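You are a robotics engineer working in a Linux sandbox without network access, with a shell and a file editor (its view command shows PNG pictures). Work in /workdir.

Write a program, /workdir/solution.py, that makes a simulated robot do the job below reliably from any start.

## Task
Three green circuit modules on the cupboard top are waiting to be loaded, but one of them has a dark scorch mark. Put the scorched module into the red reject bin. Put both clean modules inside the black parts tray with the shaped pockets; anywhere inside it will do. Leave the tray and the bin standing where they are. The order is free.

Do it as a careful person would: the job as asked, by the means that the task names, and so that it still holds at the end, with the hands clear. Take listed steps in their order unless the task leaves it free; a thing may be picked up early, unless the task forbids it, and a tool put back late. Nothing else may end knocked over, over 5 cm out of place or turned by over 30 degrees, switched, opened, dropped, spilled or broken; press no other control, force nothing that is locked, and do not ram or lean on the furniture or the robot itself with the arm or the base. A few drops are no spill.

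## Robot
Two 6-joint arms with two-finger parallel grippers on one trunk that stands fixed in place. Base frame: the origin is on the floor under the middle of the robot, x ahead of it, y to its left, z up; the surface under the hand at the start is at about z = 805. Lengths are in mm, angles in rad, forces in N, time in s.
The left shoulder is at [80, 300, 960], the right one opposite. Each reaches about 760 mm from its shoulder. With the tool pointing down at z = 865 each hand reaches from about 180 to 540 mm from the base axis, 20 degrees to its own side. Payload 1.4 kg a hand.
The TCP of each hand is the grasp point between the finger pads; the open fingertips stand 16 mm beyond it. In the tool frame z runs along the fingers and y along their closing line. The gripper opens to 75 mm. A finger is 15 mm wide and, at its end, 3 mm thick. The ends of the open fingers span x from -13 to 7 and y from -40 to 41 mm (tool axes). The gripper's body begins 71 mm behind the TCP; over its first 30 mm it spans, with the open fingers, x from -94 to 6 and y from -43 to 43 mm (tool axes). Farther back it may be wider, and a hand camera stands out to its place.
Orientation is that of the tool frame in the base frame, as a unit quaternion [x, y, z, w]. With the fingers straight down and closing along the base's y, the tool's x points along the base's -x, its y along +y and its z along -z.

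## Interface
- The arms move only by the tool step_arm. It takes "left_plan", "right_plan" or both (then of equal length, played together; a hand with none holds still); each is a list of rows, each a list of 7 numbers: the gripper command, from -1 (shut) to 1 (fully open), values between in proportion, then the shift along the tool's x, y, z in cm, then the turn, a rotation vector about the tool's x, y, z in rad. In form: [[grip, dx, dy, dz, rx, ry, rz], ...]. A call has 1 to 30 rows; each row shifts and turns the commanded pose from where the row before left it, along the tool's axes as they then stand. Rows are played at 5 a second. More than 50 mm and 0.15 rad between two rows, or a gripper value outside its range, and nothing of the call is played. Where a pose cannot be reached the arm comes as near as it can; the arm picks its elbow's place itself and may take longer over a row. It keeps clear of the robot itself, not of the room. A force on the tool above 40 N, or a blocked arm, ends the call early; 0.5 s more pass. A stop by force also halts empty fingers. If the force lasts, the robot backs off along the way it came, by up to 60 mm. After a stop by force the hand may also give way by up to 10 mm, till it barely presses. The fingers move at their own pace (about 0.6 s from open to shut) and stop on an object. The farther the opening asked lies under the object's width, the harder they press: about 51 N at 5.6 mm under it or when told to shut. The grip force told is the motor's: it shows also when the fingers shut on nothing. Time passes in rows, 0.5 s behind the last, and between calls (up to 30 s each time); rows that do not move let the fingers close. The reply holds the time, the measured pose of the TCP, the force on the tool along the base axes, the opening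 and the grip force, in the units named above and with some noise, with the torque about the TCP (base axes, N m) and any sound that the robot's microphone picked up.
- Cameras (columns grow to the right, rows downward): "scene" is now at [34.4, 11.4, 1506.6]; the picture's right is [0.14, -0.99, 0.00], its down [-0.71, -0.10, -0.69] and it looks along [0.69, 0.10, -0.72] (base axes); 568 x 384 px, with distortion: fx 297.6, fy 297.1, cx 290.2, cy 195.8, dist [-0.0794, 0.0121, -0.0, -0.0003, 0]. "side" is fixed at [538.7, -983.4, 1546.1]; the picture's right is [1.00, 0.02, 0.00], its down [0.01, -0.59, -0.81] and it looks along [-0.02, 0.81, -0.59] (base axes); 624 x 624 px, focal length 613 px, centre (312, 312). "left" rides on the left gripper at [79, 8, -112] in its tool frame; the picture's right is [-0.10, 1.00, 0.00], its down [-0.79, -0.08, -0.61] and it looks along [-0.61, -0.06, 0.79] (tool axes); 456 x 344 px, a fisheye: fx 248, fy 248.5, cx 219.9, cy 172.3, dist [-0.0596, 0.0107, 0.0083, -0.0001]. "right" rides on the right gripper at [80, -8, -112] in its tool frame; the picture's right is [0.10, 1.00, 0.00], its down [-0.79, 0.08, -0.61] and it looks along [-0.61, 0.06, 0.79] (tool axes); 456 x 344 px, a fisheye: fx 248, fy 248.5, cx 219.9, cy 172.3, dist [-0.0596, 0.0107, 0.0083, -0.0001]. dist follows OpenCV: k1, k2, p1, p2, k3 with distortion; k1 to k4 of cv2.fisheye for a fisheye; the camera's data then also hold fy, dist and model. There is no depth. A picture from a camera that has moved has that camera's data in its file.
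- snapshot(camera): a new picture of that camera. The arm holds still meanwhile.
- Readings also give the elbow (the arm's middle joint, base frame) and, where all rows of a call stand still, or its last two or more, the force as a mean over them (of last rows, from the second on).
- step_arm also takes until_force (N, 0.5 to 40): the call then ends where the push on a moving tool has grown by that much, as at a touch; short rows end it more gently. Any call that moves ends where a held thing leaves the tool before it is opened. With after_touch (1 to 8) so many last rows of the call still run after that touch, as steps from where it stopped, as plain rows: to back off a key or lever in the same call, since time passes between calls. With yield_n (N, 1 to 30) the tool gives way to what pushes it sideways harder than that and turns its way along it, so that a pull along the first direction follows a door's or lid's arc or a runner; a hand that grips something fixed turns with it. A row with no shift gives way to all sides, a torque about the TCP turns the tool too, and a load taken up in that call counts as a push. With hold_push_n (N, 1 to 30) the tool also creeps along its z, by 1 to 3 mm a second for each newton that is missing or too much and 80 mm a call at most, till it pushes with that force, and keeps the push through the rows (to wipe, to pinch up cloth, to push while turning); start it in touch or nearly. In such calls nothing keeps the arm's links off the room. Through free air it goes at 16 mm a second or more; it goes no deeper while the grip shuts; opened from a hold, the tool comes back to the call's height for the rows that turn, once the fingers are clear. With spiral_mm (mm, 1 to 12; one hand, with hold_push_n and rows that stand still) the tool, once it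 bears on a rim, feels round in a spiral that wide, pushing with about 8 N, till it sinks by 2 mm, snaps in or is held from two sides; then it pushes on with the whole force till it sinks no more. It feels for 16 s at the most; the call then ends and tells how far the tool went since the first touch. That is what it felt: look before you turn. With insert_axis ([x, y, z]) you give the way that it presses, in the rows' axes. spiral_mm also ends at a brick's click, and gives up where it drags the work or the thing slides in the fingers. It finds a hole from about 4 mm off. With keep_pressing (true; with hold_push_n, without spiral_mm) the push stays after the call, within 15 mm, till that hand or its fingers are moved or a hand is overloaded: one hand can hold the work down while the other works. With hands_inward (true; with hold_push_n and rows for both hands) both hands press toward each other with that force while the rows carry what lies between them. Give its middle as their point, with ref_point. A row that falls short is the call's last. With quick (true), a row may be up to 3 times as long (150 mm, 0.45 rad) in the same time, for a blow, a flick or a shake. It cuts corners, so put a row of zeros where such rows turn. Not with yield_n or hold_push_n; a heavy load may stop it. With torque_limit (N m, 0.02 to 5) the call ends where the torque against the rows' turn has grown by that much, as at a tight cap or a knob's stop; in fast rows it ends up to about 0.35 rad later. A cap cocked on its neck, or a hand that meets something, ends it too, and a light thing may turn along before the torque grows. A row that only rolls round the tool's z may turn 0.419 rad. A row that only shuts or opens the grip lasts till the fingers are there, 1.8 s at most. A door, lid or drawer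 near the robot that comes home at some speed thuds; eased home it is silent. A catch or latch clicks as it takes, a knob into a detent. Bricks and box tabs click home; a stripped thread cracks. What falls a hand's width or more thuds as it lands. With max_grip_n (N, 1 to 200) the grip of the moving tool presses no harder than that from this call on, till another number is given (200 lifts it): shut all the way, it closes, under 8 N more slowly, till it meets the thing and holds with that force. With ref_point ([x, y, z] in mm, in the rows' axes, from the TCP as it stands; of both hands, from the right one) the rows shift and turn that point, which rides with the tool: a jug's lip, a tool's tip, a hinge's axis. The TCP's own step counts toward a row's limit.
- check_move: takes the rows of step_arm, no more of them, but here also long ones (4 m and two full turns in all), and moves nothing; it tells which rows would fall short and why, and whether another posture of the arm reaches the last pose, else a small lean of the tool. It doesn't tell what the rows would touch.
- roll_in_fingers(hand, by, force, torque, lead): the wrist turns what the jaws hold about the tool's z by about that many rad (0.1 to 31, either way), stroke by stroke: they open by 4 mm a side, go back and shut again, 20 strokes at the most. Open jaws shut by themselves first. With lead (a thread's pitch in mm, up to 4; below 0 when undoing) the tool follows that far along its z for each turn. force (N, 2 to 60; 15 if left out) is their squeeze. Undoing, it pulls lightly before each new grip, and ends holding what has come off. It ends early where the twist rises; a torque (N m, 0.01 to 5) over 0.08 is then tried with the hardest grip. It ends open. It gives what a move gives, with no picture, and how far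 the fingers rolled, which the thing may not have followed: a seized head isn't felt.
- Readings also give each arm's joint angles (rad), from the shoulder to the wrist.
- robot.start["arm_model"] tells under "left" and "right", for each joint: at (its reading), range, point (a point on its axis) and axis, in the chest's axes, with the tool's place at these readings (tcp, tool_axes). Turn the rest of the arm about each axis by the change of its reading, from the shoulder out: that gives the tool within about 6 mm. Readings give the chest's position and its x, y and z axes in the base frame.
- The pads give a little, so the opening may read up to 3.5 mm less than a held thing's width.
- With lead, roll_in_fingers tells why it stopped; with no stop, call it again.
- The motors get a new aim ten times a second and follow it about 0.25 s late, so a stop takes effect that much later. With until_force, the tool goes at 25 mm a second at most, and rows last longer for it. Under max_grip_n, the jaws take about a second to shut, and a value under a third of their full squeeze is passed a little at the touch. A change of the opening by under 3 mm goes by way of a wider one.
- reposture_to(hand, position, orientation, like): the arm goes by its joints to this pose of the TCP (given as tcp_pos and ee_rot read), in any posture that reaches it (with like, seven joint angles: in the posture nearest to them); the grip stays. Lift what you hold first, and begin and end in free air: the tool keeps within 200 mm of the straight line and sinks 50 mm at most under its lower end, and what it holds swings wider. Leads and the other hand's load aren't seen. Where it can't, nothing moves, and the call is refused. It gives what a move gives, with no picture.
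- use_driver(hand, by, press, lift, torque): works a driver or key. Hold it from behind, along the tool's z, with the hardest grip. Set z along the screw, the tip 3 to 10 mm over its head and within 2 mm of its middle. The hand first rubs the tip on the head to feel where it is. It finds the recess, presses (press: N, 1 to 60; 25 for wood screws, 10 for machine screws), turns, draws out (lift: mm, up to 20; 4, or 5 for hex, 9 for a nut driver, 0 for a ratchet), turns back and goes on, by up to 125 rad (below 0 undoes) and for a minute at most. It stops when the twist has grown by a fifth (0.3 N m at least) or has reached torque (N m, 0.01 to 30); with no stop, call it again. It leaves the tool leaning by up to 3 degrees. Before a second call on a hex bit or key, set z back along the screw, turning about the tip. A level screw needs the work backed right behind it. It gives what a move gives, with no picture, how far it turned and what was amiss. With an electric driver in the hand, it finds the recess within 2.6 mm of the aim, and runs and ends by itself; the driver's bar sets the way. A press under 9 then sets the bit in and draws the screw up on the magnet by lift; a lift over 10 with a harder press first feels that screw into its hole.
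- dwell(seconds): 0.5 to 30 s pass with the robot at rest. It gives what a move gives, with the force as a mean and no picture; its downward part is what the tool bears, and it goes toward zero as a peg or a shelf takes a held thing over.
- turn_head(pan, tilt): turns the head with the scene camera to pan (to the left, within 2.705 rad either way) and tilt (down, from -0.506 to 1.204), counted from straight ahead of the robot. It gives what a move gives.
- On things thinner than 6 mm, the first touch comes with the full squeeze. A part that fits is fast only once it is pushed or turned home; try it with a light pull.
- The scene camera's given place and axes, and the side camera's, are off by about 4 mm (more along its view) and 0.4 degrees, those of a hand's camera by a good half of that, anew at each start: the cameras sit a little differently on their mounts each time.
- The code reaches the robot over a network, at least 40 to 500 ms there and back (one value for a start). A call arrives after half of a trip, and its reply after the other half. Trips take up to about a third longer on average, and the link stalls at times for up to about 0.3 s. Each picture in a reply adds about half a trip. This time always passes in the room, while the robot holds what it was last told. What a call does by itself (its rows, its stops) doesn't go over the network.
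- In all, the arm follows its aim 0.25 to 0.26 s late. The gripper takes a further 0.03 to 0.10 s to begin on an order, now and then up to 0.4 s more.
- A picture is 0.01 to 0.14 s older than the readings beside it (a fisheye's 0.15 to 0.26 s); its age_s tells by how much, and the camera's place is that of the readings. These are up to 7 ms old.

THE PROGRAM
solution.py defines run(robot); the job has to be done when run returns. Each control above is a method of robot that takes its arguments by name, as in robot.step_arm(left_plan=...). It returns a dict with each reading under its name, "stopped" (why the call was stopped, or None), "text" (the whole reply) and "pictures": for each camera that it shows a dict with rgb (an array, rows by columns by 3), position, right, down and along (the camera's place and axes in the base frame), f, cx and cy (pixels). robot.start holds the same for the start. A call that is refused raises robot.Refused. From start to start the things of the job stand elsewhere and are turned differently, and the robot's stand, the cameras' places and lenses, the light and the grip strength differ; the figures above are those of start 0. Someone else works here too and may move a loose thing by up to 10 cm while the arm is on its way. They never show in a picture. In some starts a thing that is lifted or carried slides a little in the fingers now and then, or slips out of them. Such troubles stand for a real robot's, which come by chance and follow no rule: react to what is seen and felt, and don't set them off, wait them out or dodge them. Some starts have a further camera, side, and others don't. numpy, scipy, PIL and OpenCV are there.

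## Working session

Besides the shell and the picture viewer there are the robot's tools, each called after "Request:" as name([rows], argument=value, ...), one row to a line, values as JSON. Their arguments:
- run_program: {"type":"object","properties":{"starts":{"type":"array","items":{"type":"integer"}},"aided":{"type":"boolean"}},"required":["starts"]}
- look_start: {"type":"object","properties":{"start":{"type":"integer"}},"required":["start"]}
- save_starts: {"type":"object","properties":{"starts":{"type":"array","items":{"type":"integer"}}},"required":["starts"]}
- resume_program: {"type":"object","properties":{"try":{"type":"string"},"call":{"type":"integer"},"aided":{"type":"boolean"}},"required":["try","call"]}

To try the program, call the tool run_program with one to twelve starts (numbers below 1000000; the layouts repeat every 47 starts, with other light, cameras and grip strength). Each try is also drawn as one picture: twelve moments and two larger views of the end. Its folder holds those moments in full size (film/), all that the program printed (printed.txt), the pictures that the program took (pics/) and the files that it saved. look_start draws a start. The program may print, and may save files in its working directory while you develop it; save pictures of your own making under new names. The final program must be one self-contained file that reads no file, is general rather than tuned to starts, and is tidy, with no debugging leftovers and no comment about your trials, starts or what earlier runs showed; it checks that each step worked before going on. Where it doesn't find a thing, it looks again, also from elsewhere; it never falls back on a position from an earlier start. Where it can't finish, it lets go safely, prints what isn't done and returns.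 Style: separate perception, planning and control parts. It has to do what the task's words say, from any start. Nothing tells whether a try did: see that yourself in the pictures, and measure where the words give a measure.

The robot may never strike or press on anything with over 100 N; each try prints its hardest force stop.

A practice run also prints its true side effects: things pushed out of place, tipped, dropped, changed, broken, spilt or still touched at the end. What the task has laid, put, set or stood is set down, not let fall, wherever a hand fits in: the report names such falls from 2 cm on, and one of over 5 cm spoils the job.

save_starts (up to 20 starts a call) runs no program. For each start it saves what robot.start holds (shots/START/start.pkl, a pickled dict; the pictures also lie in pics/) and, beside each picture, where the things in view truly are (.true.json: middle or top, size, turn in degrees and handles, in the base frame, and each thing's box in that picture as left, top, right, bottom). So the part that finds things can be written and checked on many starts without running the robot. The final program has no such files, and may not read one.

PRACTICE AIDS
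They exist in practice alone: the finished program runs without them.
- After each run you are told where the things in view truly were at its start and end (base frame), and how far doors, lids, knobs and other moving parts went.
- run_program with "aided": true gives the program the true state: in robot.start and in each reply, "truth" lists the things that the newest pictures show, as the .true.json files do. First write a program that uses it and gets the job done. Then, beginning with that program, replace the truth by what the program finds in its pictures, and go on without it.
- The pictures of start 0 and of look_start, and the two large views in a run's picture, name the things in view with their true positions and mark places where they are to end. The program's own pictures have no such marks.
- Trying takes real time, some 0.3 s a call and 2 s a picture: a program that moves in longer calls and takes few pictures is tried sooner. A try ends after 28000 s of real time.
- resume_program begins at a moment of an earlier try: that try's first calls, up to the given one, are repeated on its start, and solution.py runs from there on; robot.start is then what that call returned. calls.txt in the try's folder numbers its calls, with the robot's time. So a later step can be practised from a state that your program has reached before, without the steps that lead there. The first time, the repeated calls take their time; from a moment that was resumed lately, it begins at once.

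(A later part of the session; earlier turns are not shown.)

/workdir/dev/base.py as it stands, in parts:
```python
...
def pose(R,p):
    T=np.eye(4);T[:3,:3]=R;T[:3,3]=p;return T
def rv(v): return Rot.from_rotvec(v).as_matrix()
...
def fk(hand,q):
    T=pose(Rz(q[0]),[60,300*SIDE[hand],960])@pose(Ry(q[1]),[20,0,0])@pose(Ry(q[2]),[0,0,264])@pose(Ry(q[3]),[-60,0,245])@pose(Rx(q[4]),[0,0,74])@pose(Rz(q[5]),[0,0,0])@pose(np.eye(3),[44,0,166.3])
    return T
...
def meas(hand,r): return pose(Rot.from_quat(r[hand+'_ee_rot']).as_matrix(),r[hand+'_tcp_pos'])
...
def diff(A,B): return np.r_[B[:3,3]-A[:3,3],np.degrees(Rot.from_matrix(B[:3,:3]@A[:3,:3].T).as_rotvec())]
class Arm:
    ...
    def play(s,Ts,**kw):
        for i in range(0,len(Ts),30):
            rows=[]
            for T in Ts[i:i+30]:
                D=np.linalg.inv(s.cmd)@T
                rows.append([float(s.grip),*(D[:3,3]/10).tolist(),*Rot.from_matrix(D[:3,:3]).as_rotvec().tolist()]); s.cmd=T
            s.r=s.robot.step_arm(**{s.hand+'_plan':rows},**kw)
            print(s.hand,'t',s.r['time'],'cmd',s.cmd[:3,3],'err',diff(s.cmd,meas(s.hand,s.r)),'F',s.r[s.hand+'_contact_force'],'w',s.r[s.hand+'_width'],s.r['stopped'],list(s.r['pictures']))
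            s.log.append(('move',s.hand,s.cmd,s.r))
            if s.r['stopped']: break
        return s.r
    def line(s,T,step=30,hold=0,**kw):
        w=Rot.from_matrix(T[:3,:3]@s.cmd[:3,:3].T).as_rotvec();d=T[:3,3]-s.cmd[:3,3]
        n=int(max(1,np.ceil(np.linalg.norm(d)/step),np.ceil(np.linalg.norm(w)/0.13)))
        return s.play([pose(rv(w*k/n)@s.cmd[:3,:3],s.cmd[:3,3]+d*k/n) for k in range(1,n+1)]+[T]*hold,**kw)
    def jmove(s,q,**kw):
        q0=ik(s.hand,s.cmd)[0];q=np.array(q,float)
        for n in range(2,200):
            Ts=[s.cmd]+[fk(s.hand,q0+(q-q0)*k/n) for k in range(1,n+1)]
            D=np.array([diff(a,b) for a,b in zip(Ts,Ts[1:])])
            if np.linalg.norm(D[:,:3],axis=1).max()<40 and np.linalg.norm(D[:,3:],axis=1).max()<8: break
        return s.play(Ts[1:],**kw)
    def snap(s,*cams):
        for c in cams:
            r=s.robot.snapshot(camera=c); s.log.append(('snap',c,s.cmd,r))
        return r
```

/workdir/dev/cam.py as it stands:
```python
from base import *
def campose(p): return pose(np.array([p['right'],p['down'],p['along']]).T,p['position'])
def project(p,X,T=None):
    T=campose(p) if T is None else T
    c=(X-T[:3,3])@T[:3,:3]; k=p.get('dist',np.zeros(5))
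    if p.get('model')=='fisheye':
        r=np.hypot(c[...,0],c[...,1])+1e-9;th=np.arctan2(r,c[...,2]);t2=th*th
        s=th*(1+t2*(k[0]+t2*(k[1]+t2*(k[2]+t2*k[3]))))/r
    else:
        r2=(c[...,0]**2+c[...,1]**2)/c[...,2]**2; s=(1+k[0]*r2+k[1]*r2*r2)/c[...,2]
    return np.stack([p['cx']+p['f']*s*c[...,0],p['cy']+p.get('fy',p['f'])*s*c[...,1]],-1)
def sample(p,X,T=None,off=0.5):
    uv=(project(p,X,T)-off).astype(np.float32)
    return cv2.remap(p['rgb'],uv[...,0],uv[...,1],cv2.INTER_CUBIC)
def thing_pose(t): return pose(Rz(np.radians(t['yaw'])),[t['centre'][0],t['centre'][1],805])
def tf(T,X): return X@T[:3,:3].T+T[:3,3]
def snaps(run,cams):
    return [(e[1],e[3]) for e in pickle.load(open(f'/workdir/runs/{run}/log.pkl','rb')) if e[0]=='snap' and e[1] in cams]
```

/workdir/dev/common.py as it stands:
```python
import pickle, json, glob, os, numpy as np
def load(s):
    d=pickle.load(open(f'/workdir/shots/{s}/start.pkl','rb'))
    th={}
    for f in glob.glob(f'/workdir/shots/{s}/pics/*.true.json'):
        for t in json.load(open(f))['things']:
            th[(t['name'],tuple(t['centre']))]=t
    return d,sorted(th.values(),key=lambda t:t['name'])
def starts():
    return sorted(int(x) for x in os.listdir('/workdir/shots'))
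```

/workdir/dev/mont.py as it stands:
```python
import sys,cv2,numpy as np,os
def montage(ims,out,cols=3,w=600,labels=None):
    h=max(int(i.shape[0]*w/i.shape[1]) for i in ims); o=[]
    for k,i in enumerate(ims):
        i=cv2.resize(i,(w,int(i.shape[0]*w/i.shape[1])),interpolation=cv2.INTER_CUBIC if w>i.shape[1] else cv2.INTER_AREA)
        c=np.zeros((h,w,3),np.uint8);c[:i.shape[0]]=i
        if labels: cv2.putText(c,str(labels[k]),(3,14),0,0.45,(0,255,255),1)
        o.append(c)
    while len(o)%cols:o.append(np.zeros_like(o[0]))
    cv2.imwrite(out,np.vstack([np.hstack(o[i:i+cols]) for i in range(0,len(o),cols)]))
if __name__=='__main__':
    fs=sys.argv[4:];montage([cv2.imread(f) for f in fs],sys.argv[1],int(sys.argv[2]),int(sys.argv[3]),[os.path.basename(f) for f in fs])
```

View /workdir/view/m.png

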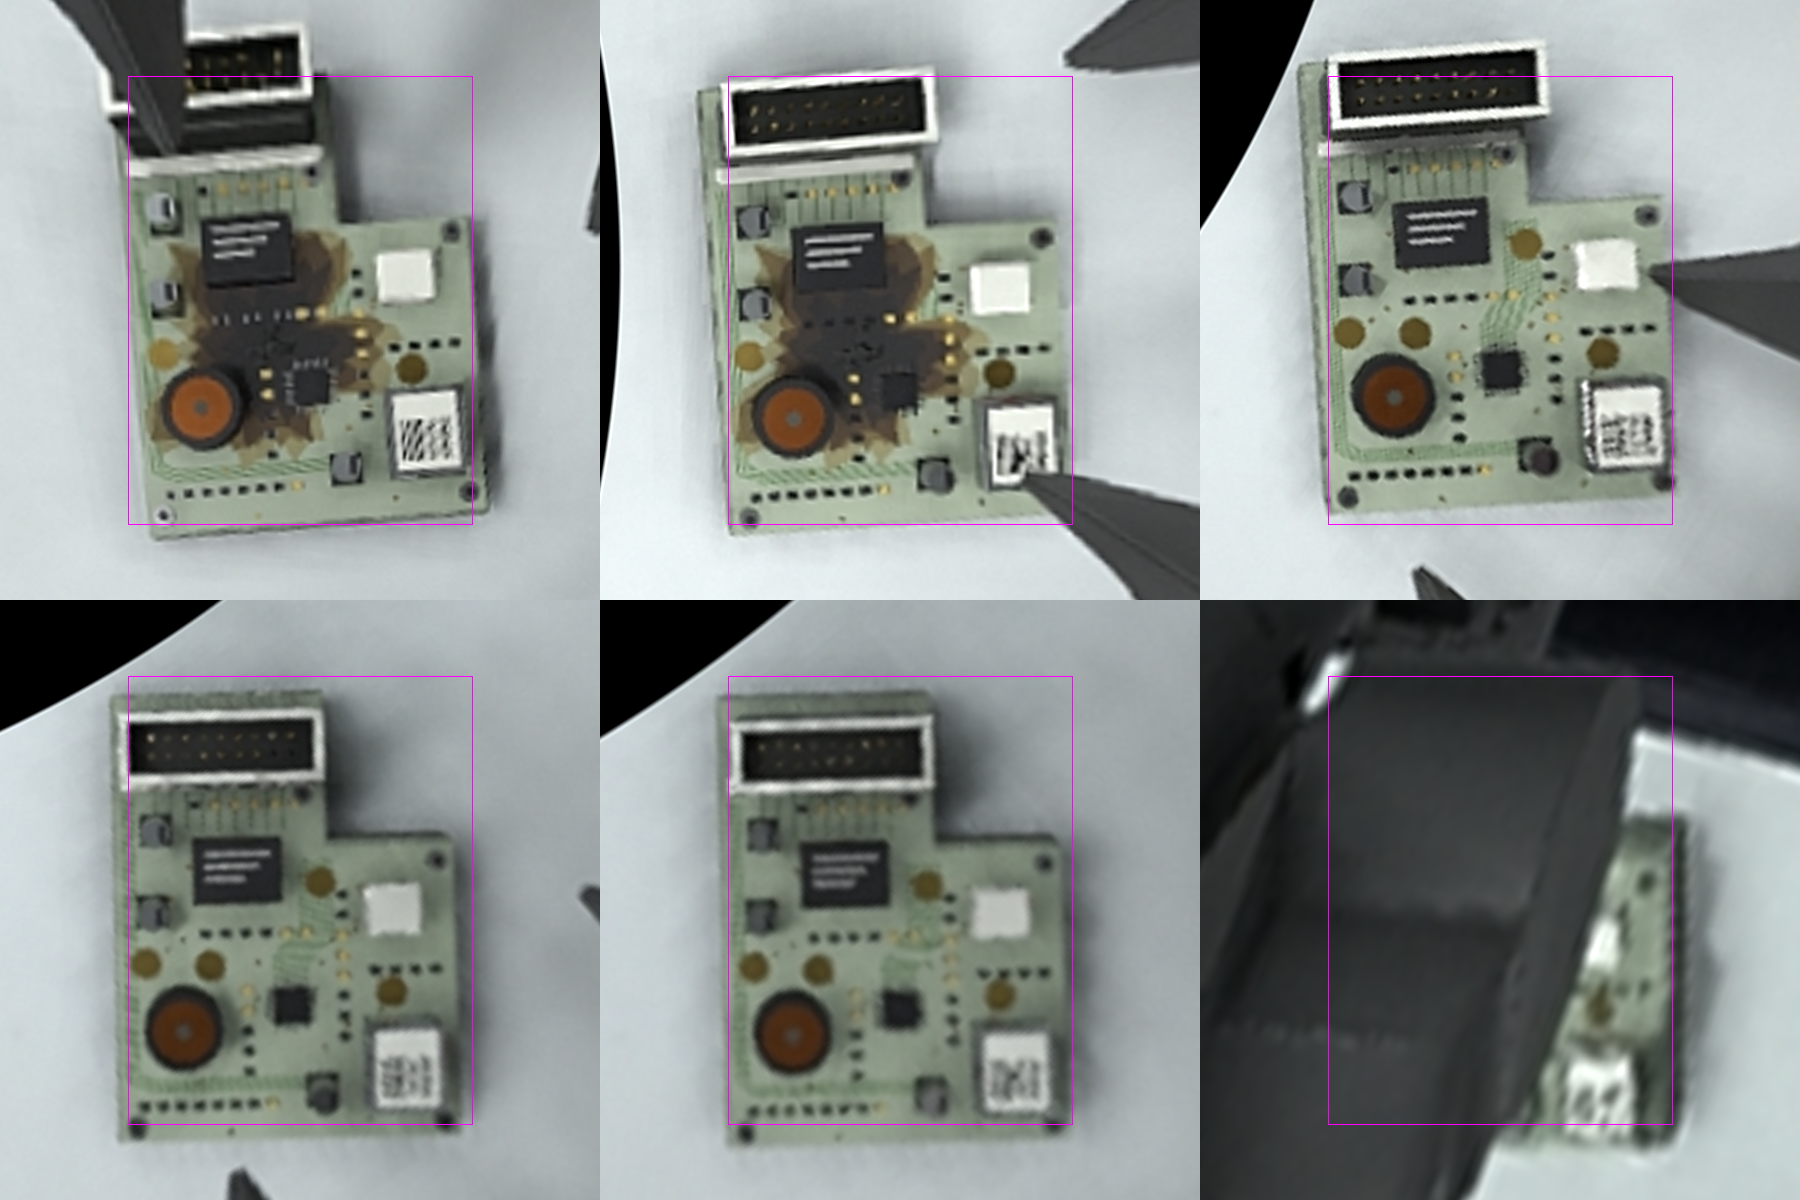

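```bash
cd /workdir/dev; cat > ba.py <<'E'
from cam import *
from common import *
from mont import montage
from scipy.optimize import least_squares
d,th=load(2)
A=snaps('003_start2',['right']);B=snaps('004_start2',['left'])
views=[(A[0],th[4],(0,0)),(A[1],th[4],(600,0)),(A[5],th[0],(1200,0)),(B[3],th[0],(0,600))]
obs=[dict(hBL=(164,515),hBR=(469,491),hTR=(451,231),hT=(311,172),gR=(412,368),gL=(163,354),coil=(201,408),wh=(406,274),sc=(312,387),bc=(246,250),lab=(425,428),cTR=(307,24),cBR=(314,98),cBL=(103,113),bBL=(153,536),bBR=(484,507),bTR=(468,215),bN=(334,224)),
dict(hBL=(749,517),hTR=(1041,237),hT=(902,178),gR=(1000,374),gL=(749,357),coil=(793,419),wh=(1000,287),sc=(899,391),bc=(840,256),cTL=(722,82),cTR=(934,66),cBR=(938,141),cBL=(723,158),bBL=(731,536),bTL=(697,91),bTR=(1056,221),bN=(926,226)),
dict(hBL=(1347,497),hBR=(1662,481),hTR=(1647,215),hT=(1506,153),gR=(1603,353),gL=(1349,332),coil=(1394,398),wh=(1607,263),sc=(1502,370),bc=(1442,232),lab=(1625,423),cTL=(1326,54),cTR=(1546,40),cBR=(1551,116),cBL=(1330,131),bBL=(1328,516),bTL=(1298,66),bTR=(1661,198),bN=(1529,204)),
dict(hBL=(137,1129),hBR=(446,1121),hTR=(436,859),gR=(392,991),gL=(146,963),coil=(184,1032),wh=(394,910),sc=(293,1006),bc=(237,871),lab=(405,1067),cTL=(118,713),cTR=(324,709),cBR=(325,781),cBL=(119,785),bTL=(111,698),bBL=(120,1144),bTR=(453,842),bN=(326,841))]
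names=sorted({k for o in obs for k in o});data=[];X0={}
for ((c,r),t,off),o in zip(views,obs):
    p=r['pictures'][c];M=thing_pose(t);uv={}
    for k,v in o.items():
        X=np.array([(v[0]-off[0])/4-75,75-(v[1]-off[1])/4,10]);X0[k]=X;uv[k]=project(p,tf(M,X))
    data.append((p,M,uv))
def un(x): return [M@pose(rv(x[6*i:6*i+3]),x[6*i+3:6*i+6]) for i,(p,M,uv) in enumerate(data)],dict(zip(names,x[24:].reshape(-1,3)))
def res(x):
    Ms,X=un(x);o=[]
    for (p,_,uv),M in zip(data,Ms):
        for k in uv:o+=list(project(p,tf(M,X[k]))-uv[k])
    o+=list(5*(X['bBL']-[-43,-56,10]))+list(5*(X['bBR']-[43,-56,10]))+list(5*(X['bTL']-[-43,56,10]))+[5*(X['bTR'][0]-43)]
    o+=[5*(X[k][2]-10) for k in names if k[0] in 'hg' or k in('bTR','bN')]
    return np.array(o)
s=least_squares(res,np.r_[np.zeros(24),np.array([X0[k] for k in names]).ravel()]);Ms,X=un(s.x)
print(np.sqrt(np.mean(s.fun**2)));print(s.x[:24].reshape(4,6)*[57,57,57,1,1,1])
for k in names:print(k,X[k])
x,y=np.meshgrid(np.arange(-50,50,.125),-np.arange(-60,60,.125));G=np.stack([x,y,0*x+10],-1)
ims=[]
for i in (1,2):
    im=sample(data[i][0],tf(Ms[i],G))[:,:,::-1].copy()
    for a in range(-50,51,10):
        cv2.putText(im,str(a),(400+a*8,955),0,.4,(255,0,0));cv2.putText(im,str(a),(0,480-a*8),0,.4,(255,0,0))
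        for b in range(-50,51,10):cv2.circle(im,(400+a*8,480+b*8),2,(255,0,255),-1)
    ims.append(im)
montage(ims,'../view/m.png',2,800)
# tray
x,y=np.meshgrid(np.arange(-225,225,.5),-np.arange(-225,225,.5));ims=[]
def stack(z):
    S=[]
    for s in starts():
        d,th=load(s);t=[t for t in th if 'tray' in t['name']][0]
        im=sample(d['pictures']['side'],tf(thing_pose(t),np.stack([x,y,0*x+z],-1))).astype(np.float32).mean(-1);S.append(im/np.median(im[200:700,200:700]))
    return np.median(S,0)
for z in (60,66,72,78,84):
    m=stack(z);print(z,np.abs(cv2.Laplacian(cv2.GaussianBlur(m,(0,0),3),cv2.CV_32F))[150:750,150:750].mean())
    if z in(72,84):
        im=cv2.cvtColor(np.clip(m*110,0,255).astype(np.uint8),cv2.COLOR_GRAY2BGR)
        for a in range(-200,201,50):
            for b in range(-200,201,50):cv2.circle(im,(450+a*2,450+b*2),2,(255,0,255),-1)
        ims.append(im)
montage(ims,'../view/m2.png',2,900)
E
python3 ba.py
```

```text
0.26762441386833136
[[ 2.04 -0.34  4.68 -0.21  1.23 -1.47]
 [ 1.07 -1.01  4.31 -3.28 -0.4   0.48]
 [ 0.54 -1.27  3.85 -3.52  5.31  2.42]
 [-1.73 -0.03  1.35 -3.54 -5.01 -2.18]]
bBL [-42.98 -56.     9.97]
bBR [ 42.96 -56.     9.99]
bN [10.79 18.15 10.  ]
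bTL [-43.03  56.     9.99]
bTR [43.04 17.23 10.  ]
bc [-11.74  12.37  12.84]
cBL [-39.44  36.38  29.71]
cBR [ 7.74 36.23 29.33]
cTL [-39.11  52.73  30.42]
cTR [ 7.86 52.59 29.18]
coil [-26.16 -26.23  14.81]
gL [-35.27 -10.84  10.01]
gR [ 26.69 -19.66  10.  ]
hBL [-38.49 -51.46  10.03]
hBR [ 38.9  -51.81  10.01]
hT [ 5.86 30.78 10.01]
hTR [39.09 13.4  10.  ]
lab [ 28.21 -35.76  14.56]
sc [  1.39 -22.24  10.6 ]
wh [26.63  2.27 13.82]
60 0.0029917324
66 0.0030435256
72 0.0026221708
78 0.0021895086
84 0.0020367438
```

View /workdir/view/m.png

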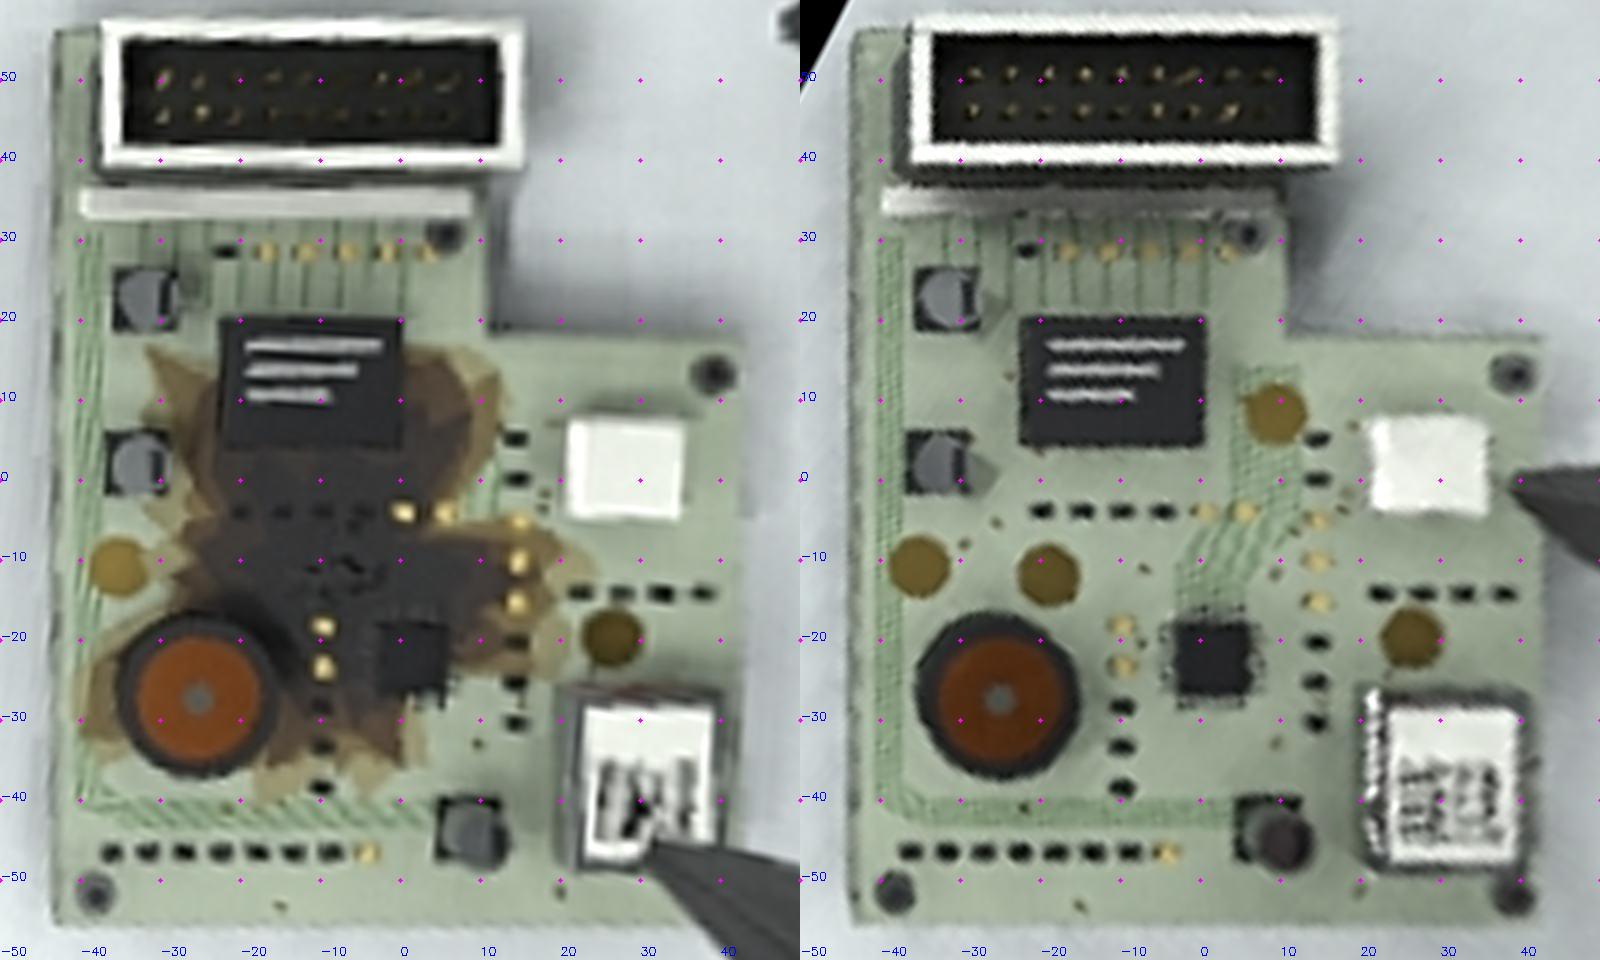

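View /workdir/view/m2.png

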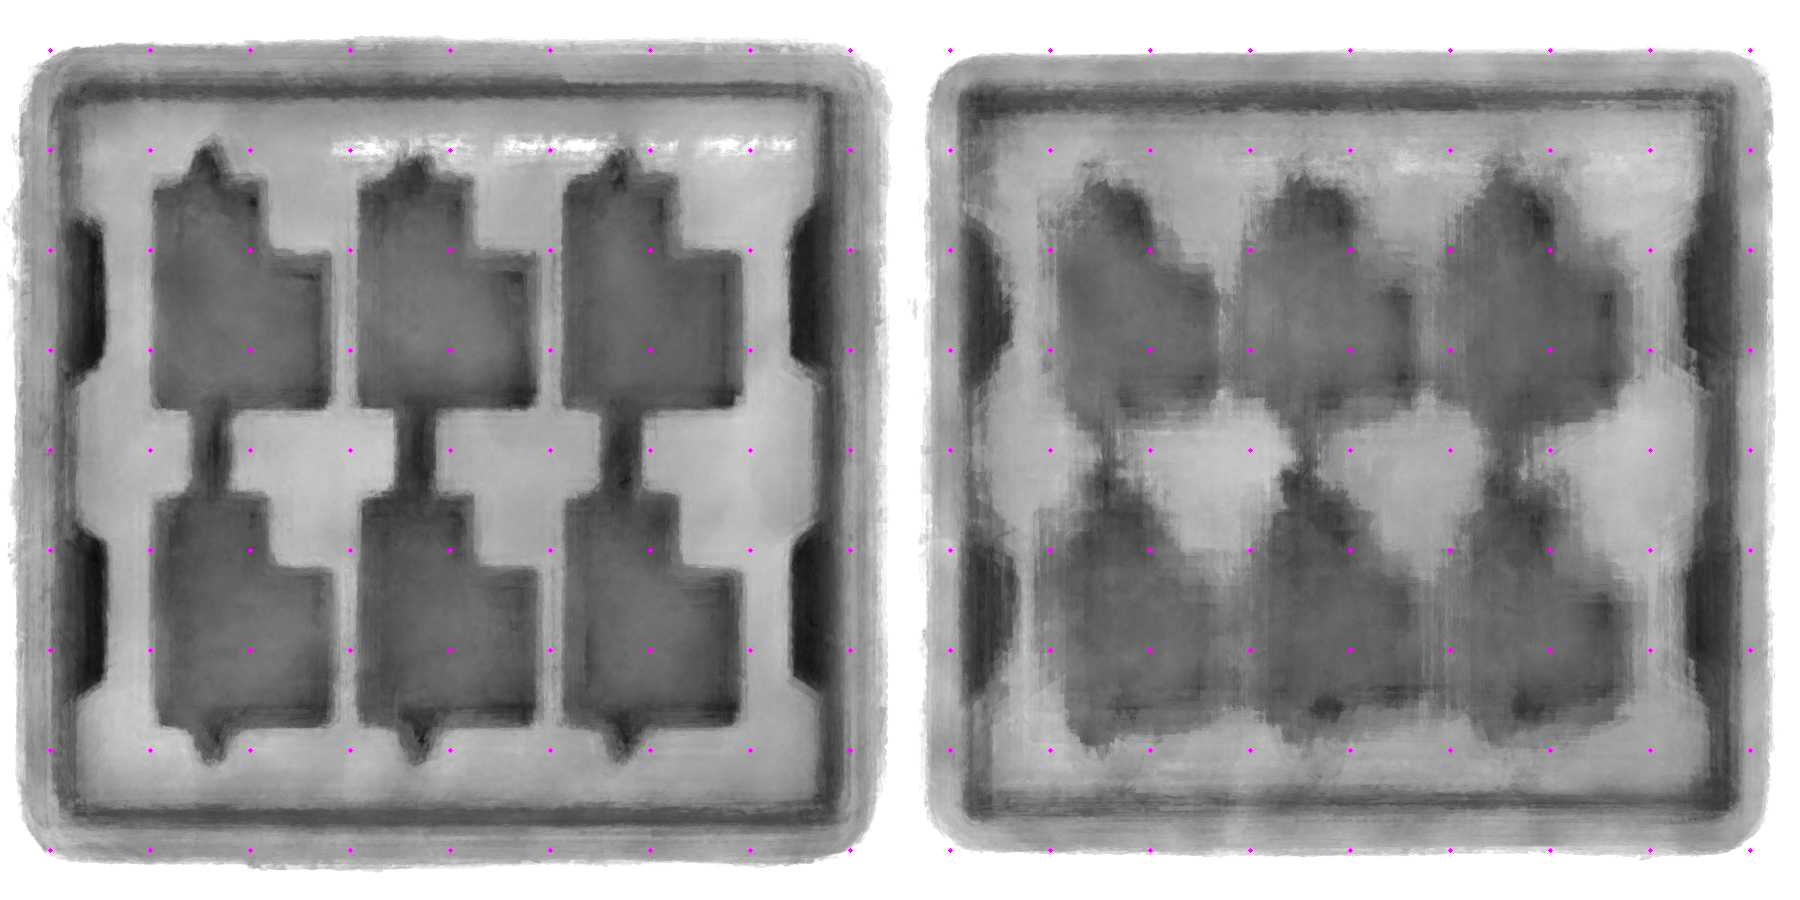

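```bash
cd /workdir/dev; cat > e3.py <<'E'
def run(robot):
    log=[]
    L=Arm(robot,'left',log);R=Arm(robot,'right',log)
    def sh(A,d,**kw):
        T=A.cmd.copy();T[:3,3]+=d;return A.line(T,**kw)
    try:
        for A in (L,R): sh(A,[0,0,100])
        L.jmove([1.2,-0.2,1.9,1.2,0,0])
        T=fk('right',[-0.3,0.3,1.2,1.0,0,0])
        r=robot.reposture_to(hand='right',position=T[:3,3].tolist(),orientation=Rot.from_matrix(T[:3,:3]).as_quat().tolist(),like=R.r['right_joint angles']);R.cmd=T
        print(r['time'],diff(T,meas('right',r)),r['text'][-300:])
        r=robot.reposture_to(hand='right',position=T[:3,3].tolist(),orientation=Rot.from_matrix(T[:3,:3]).as_quat().tolist(),like=r['right_joint angles']);R.cmd=T
        print(r['time'],diff(T,meas('right',r)),r['text'][-300:])
        c=robot.start['pictures']['side']['position']
        for roll in (-0.96,0.61,1.9):
            R.jmove([-0.2,0.2,0.9,0.47,0,roll]);R.line(R.cmd);R.snap('side','scene','right')
        R.grip=-1;R.line(R.cmd,hold=3);R.snap('side','scene','right')
        R.grip=1
        for roll in (-1.57,0,1.57):
            R.jmove([0.9,-0.3,1.0,0.2,0,roll]);R.line(R.cmd);R.snap('scene')
    finally:
        pickle.dump(log,open('log.pkl','wb'))
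E
cat base.py e3.py > ../solution.py
```

```text
(no output)
```

Request:
run_program(starts=[0], aided=true)

```text
start 0: the program ran to its end; ended at 50 s after 33 calls; force stops 0; side effects: none; picture: runs/005_start0/film.png
truly, at the start (base frame, mm): scorched control module middle [416.0, -345.0, 820.0], turned -84.0 degrees; red reject bin middle [698.0, -438.0, 867.0], turned -21.0 degrees; control module middle [496.0, -138.0, 820.0], turned 25.0 degrees; high parts tray middle [620.0, 211.0, 847.0], turned -173.0 degrees; control module middle [696.0, -121.0, 820.0], turned 50.0 degrees
truly, at the end (base frame, mm): scorched control module middle [416.0, -345.0, 820.0], turned -84.0 degrees; red reject bin middle [698.0, -438.0, 867.0], turned -21.0 degrees; control module middle [496.0, -138.0, 820.0], turned 25.0 degrees; high parts tray middle [620.0, 211.0, 847.0], turned -173.0 degrees; control module middle [696.0, -121.0, 820.0], turned 50.0 degrees
.0, -1.2] w 74.6 None []
right t 3.3 cmd [ 395.7 -300.   984.3] err [-0.2   0.   -5.9   0.11  0.92 -0.  ] F [-0.7, 0.2, -1.9] w 75.0 None []
left t 6.0 cmd [ 144.43  517.17 1002.82] err [-0.63 -0.17 -0.62 -0.23  0.31  0.09] F [2.6, 2.1, 3.2] w 74.6 None []
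7.3 [ 0.73 -1.58 -4.94 -0.04  0.56 -0.32] e: [-0.04, -0.01, -0.07]
right_width: 75.0
right_gripper_force: 0.0
right_joint angles: [-0.3, 0.307, 0.0, 1.21, 0.991, 1.578, 0.002]
right_elbow: [155.6, -327.3, 1208.9]
chest position: [-0.1, 0.2, 959.9]
chest axes: [[1.0, 0.0, 0.0], [0.0, 1.0, 0.0], [0.0, 0.0, 1.0]]
head pan, tilt: [0.141, 0.805]
8.5 [ 0.83 -1.88 -4.84 -0.11  0.57 -0.46] : [-0.05, -0.05, 0.01]
right_width: 75.0
right_gripper_force: 0.1
right_joint angles: [-0.302, 0.307, 0.0, 1.21, 0.991, 1.578, 0.002]
right_elbow: [152.8, -331.5, 1211.3]
chest position: [-0.1, 0.2, 959.9]
chest axes: [[1.0, 0.0, 0.0], [0.0, 1.0, 0.0], [0.0, 0.0, 1.0]]
head pan, tilt: [0.141, 0.805]
right t 11.5 cmd [ 546.69 -435.44 1358.3 ] err [ 3.11 -1.46 -7.    0.45  1.05 -0.25] F [-3.5, 0.9, -6.3] w 75.0 None []
right t 12.7 cmd [ 546.69 -435.44 1358.3 ] err [ 3.21 -1.06 -6.4   0.44  0.9  -0.17] F [-1.1, -0.6, -3.0] w 75.0 None []
right t 18.0 cmd [ 558.87 -375.41 1347.47] err [ 1.33 -1.39 -3.37 -0.17  0.41 -0.17] F [-0.2, -0.4, -1.4] w 75.0 None []
right t 19.1 cmd [ 558.87 -375.41 1347.47] err [ 1.23 -1.39 -3.27 -0.17  0.41 -0.17] F [-0.1, -0.2, 0.4] w 75.0 None []
right t 24.1 cmd [ 562.1  -359.3  1397.76] err [ 1.1  -0.9  -1.76 -0.27  0.3  -0.07] F [-0.6, 0.8, -1.1] w 75.0 None []
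right t 25.2 cmd [ 562.1  -359.3  1397.76] err [ 1.1  -0.9  -1.66 -0.27  0.3  -0.07] F [0.5, -0.2, 0.2] w 75.0 None []
right t 29.4 cmd [ 562.1  -359.3  1397.76] err [ 0.9  -1.   -0.76 -0.05  0.07 -0.23] F [2.0, -0.5, 3.2] w 0.0 None []
right t 37.7 cmd [ 245.01 -137.64 1587.59] err [-1.01 -0.76 -0.69 -0.05  0.19  0.45] F [1.8, -1.5, 2.5] w 74.8 None []
right t 38.8 cmd [ 245.01 -137.64 1587.59] err [-0.91 -0.86 -0.69 -0.05  0.19  0.45] F [0.8, -0.6, 1.9] w 74.8 None []
right t 42.8 cmd [ 227.53  -88.89 1553.15] err [-0.33 -1.51  3.25 -0.07 -0.35 -0.27] F [0.1, -0.2, -4.0] w 74.8 None []
right t 44.0 cmd [ 227.53  -88.89 1553.15] err [-0.43 -1.51  3.25 -0.07 -0.35 -0.27] F [0.0, -1.7, -4.2] w 74.8 None []
right t 48.0 cmd [ 176.08  -82.94 1587.59] err [ 1.52 -0.46  1.11 -0.02  0.04  0.07] F [-1.8, 1.2, -6.1] w 74.8 None []
right t 49.2 cmd [ 176.08  -82.94 1587.59] err [ 1.62 -0.66  1.21 -0.02  0.04  0.07] F [-1.8, 0.4, -3.0] w 74.8 None []
```

```bash
cd /workdir/dev; cat > hv.py <<'E'
from cam import *
from common import *
from mont import montage
S=snaps('005_start0',['side']);ims=[]
a,b=np.meshgrid(np.arange(-130,130,.5),np.arange(-260,40,.5))
for (c,r),ax in zip(S[:3]+[('side',load(0)[0])],'xyxx'):
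    T=meas('right',r);p=r['pictures']['side'];v=T[:3,:3].T@(p['position']-T[:3,3]);print(v/np.linalg.norm(v))
    ax='x' if abs(v[1])>abs(v[0]) else 'y'
    G=np.stack([a,0*a,b],-1) if ax=='x' else np.stack([0*a-30,a,b],-1)
    im=(255*(sample(p,tf(T,G))[:,:,::-1]/255)**0.55).astype(np.uint8).copy()
    for i in range(-100,101,50):
        for j in range(-250,1,50):cv2.circle(im,(260+2*i,520+2*j),2,(255,0,255) if i or j else (0,255,0),-1)
    ims.append(im)
montage(ims,'../view/m.png',4,480)
E
python3 hv.py; python3 -c "
import cv2,numpy as np
from mont import montage
montage([(255*(cv2.imread('../runs/004_start2/pics/'+f)[110:,30:400]/255)**.55).astype(np.uint8) for f in ('064_right.png','031_right.png')],'../view/m2.png',2,740)"
```

```text
Traceback (most recent call last):
  File "/workdir/dev/hv.py", line 7, in <module>
    T=meas('right',r);p=r['pictures']['side'];v=T[:3,:3].T@(p['position']-T[:3,3]);print(v/np.linalg.norm(v))
  File "/workdir/dev/base.py", line 35, in meas
    def meas(hand,r): return pose(Rot.from_quat(r[hand+'_ee_rot']).as_matrix(),r[hand+'_tcp_pos'])
                                                ~^^^^^^^^^^^^^^^^
KeyError: 'right_ee_rot'
```

View /workdir/view/m.png

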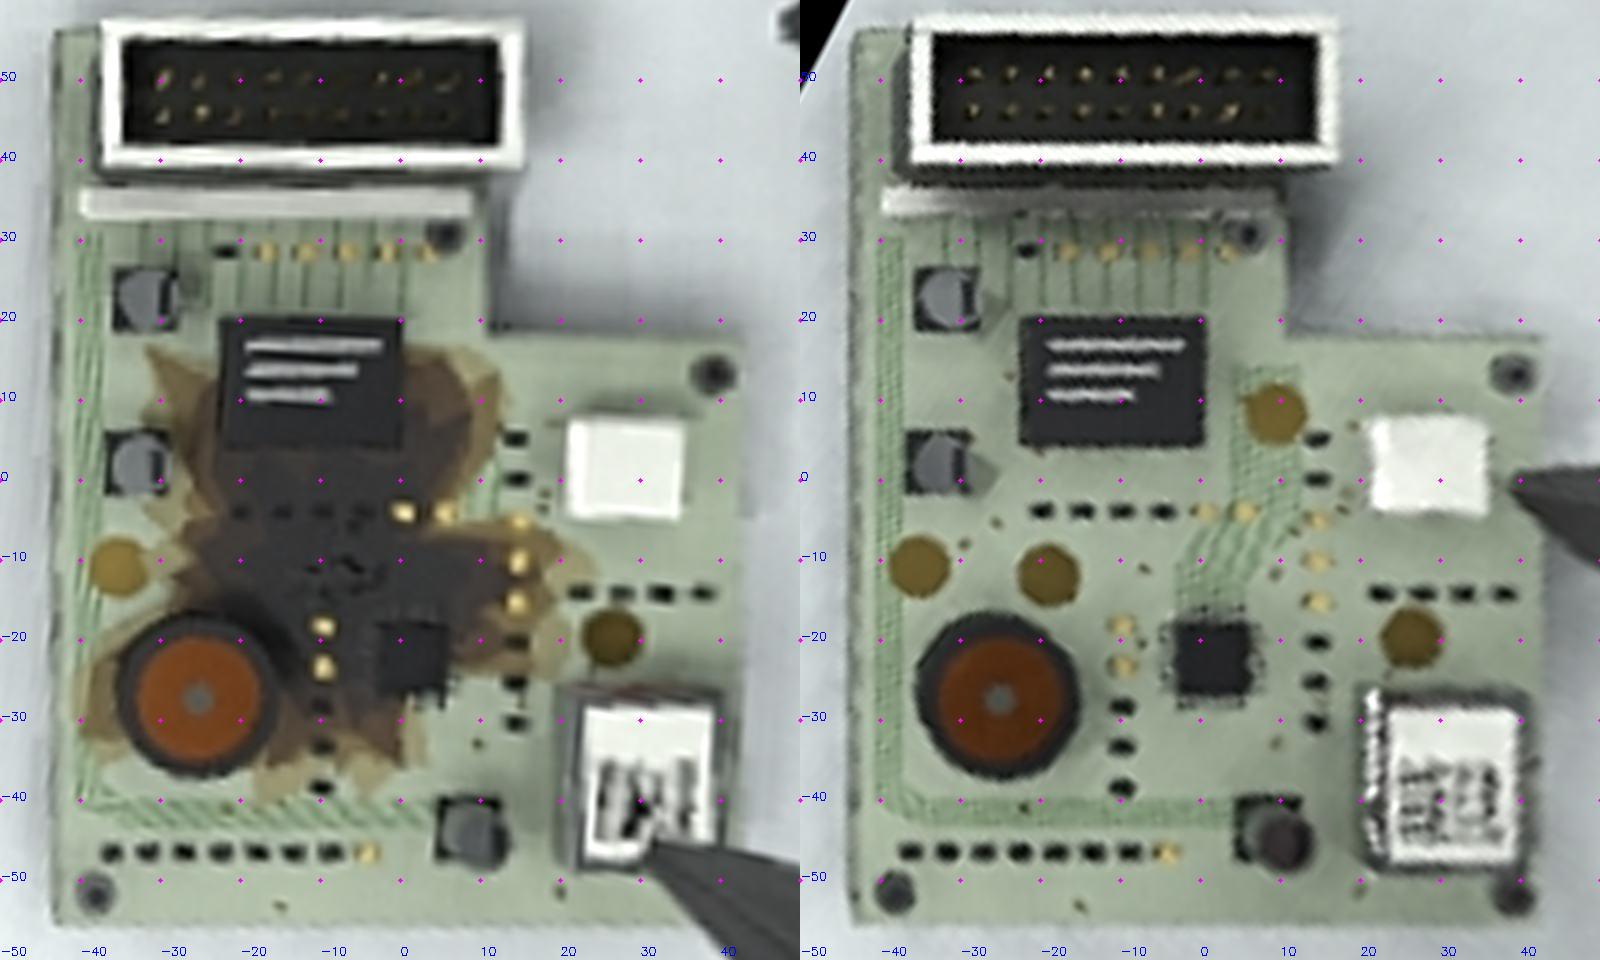

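View /workdir/view/m2.png

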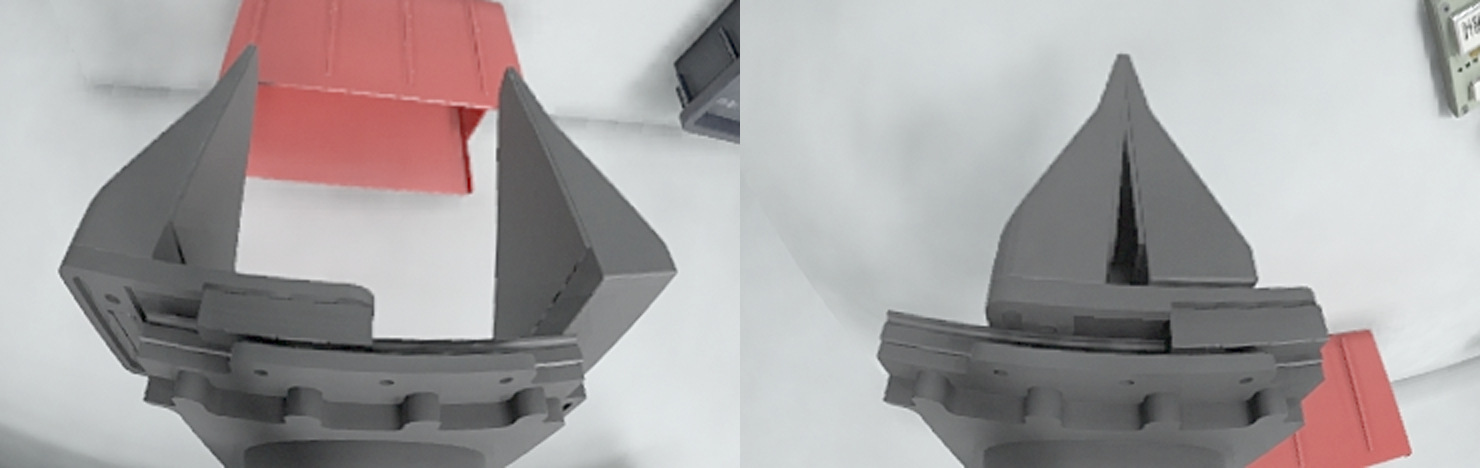

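```bash
cd /workdir/dev; cat >> cam.py <<'E'
def snaps(run,cams):
    o=[];last={}
    for e in pickle.load(open(f'/workdir/runs/{run}/log.pkl','rb')):
        if e[0]=='move': last=e[3]
        if e[0]=='snap' and e[1] in cams: o.append((e[1],{**last,**e[3]}))
    return o
E
python3 hv.py; python3 -c "
from cam import *
from scipy.optimize import least_squares
r=snaps('004_start2',['right'])[0][1];p=r['pictures']['right'];T=meas('right',r)
for n,s,a,b in [('Lout',-1,(60,270),(248,292)),('Rout',1,(677,271),(517,281)),('Rin',1,(604,277),(408,283)),('Rtip',1,(508,68),(384,55)),('Ltip',-1,(253,45),(381,55)),('Rsh',1,(667,246),(511,250)),('Rneck',1,(555,122),(409,116))]:
    a=np.array(a)/2+[30,110];b=np.array(b)/2+[30,110]
    s_=least_squares(lambda X:np.r_[project(p,tf(T,X+[0,s*37.3,0]))-a,project(p,tf(T,X))-b],[0,0,-30.]);print(n,s_.x,s_.cost)
"
```

```text
[ 0.56 -0.81  0.17]
[-0.79 -0.59  0.16]
[-0.84  0.53  0.16]
[-0.14 -0.72 -0.68]
Lout [  8.65 -23.59 -70.43] 10.059138816600198
Rout [ 10.42  22.62 -64.99] 0.17279852585877387
Rin [ 11.28   2.9  -66.06] 1.292672736771628
Rtip [ 8.81 -0.58 11.25] 0.02553513836757788
Ltip [ 9.23 -1.47 10.82] 0.05745514828448494
Rsh [ 10.67  22.58 -58.16] 0.026444220618368455
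Rneck [ 11.05   5.04 -18.82] 2.459501098748952
```

View /workdir/view/m.png

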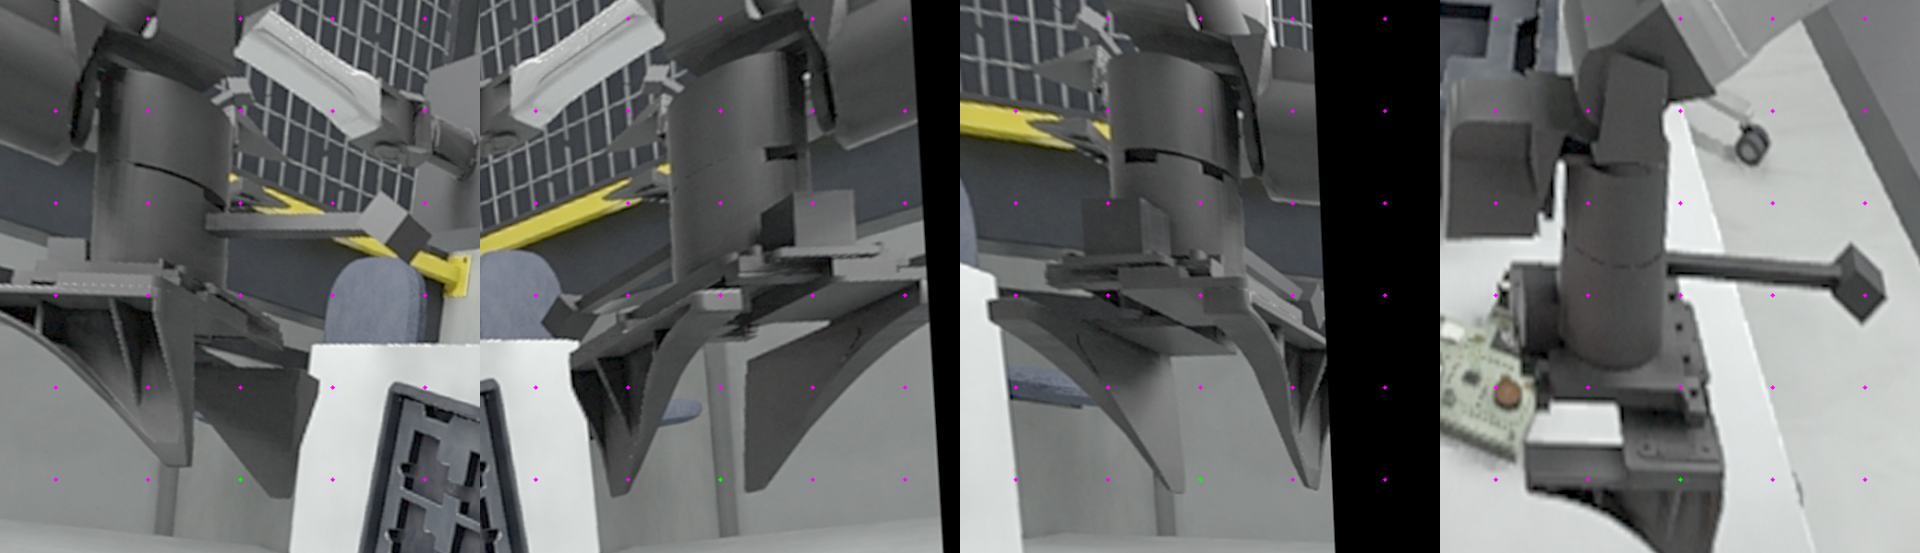

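```bash
cd /workdir/dev; python3 -c "
from cam import *
from common import *
from mont import montage
ims=[]
for s in (0,3,18,4,1,7):
    d,th=load(s);t=[t for t in th if 'bin' in t['name']][0];p=d['pictures']['side'];M=thing_pose(t)
    c=project(p,tf(M,np.array([0,0,62.])));k=2.6
    A=np.array([[k,0,300-k*(c[0]-.5)],[0,k,300-k*(c[1]-.5)]]);im=cv2.warpAffine(p['rgb'][:,:,::-1].copy(),A,(600,600),flags=cv2.INTER_CUBIC);im=(255*(im/255)**.6).astype(np.uint8)
    for z,col in ((0,(255,0,0)),(125,(0,255,0))):
        P=np.array([[-75,-117.5,z],[75,-117.5,z],[75,117.5,z],[-75,117.5,z]]);uv=(project(p,tf(M,P))-c)*k+300
        cv2.polylines(im,[uv.round().astype(np.int32)],True,col,1)
    uv=(project(p,tf(M,np.array([[-75,-117.5,70],[75,-117.5,70]])))-c)*k+300;cv2.polylines(im,[uv.round().astype(np.int32)],True,(0,255,255),1)
    ims.append(im)
montage(ims,'../view/m.png',3,540)
"
```

```text
(no output)
```

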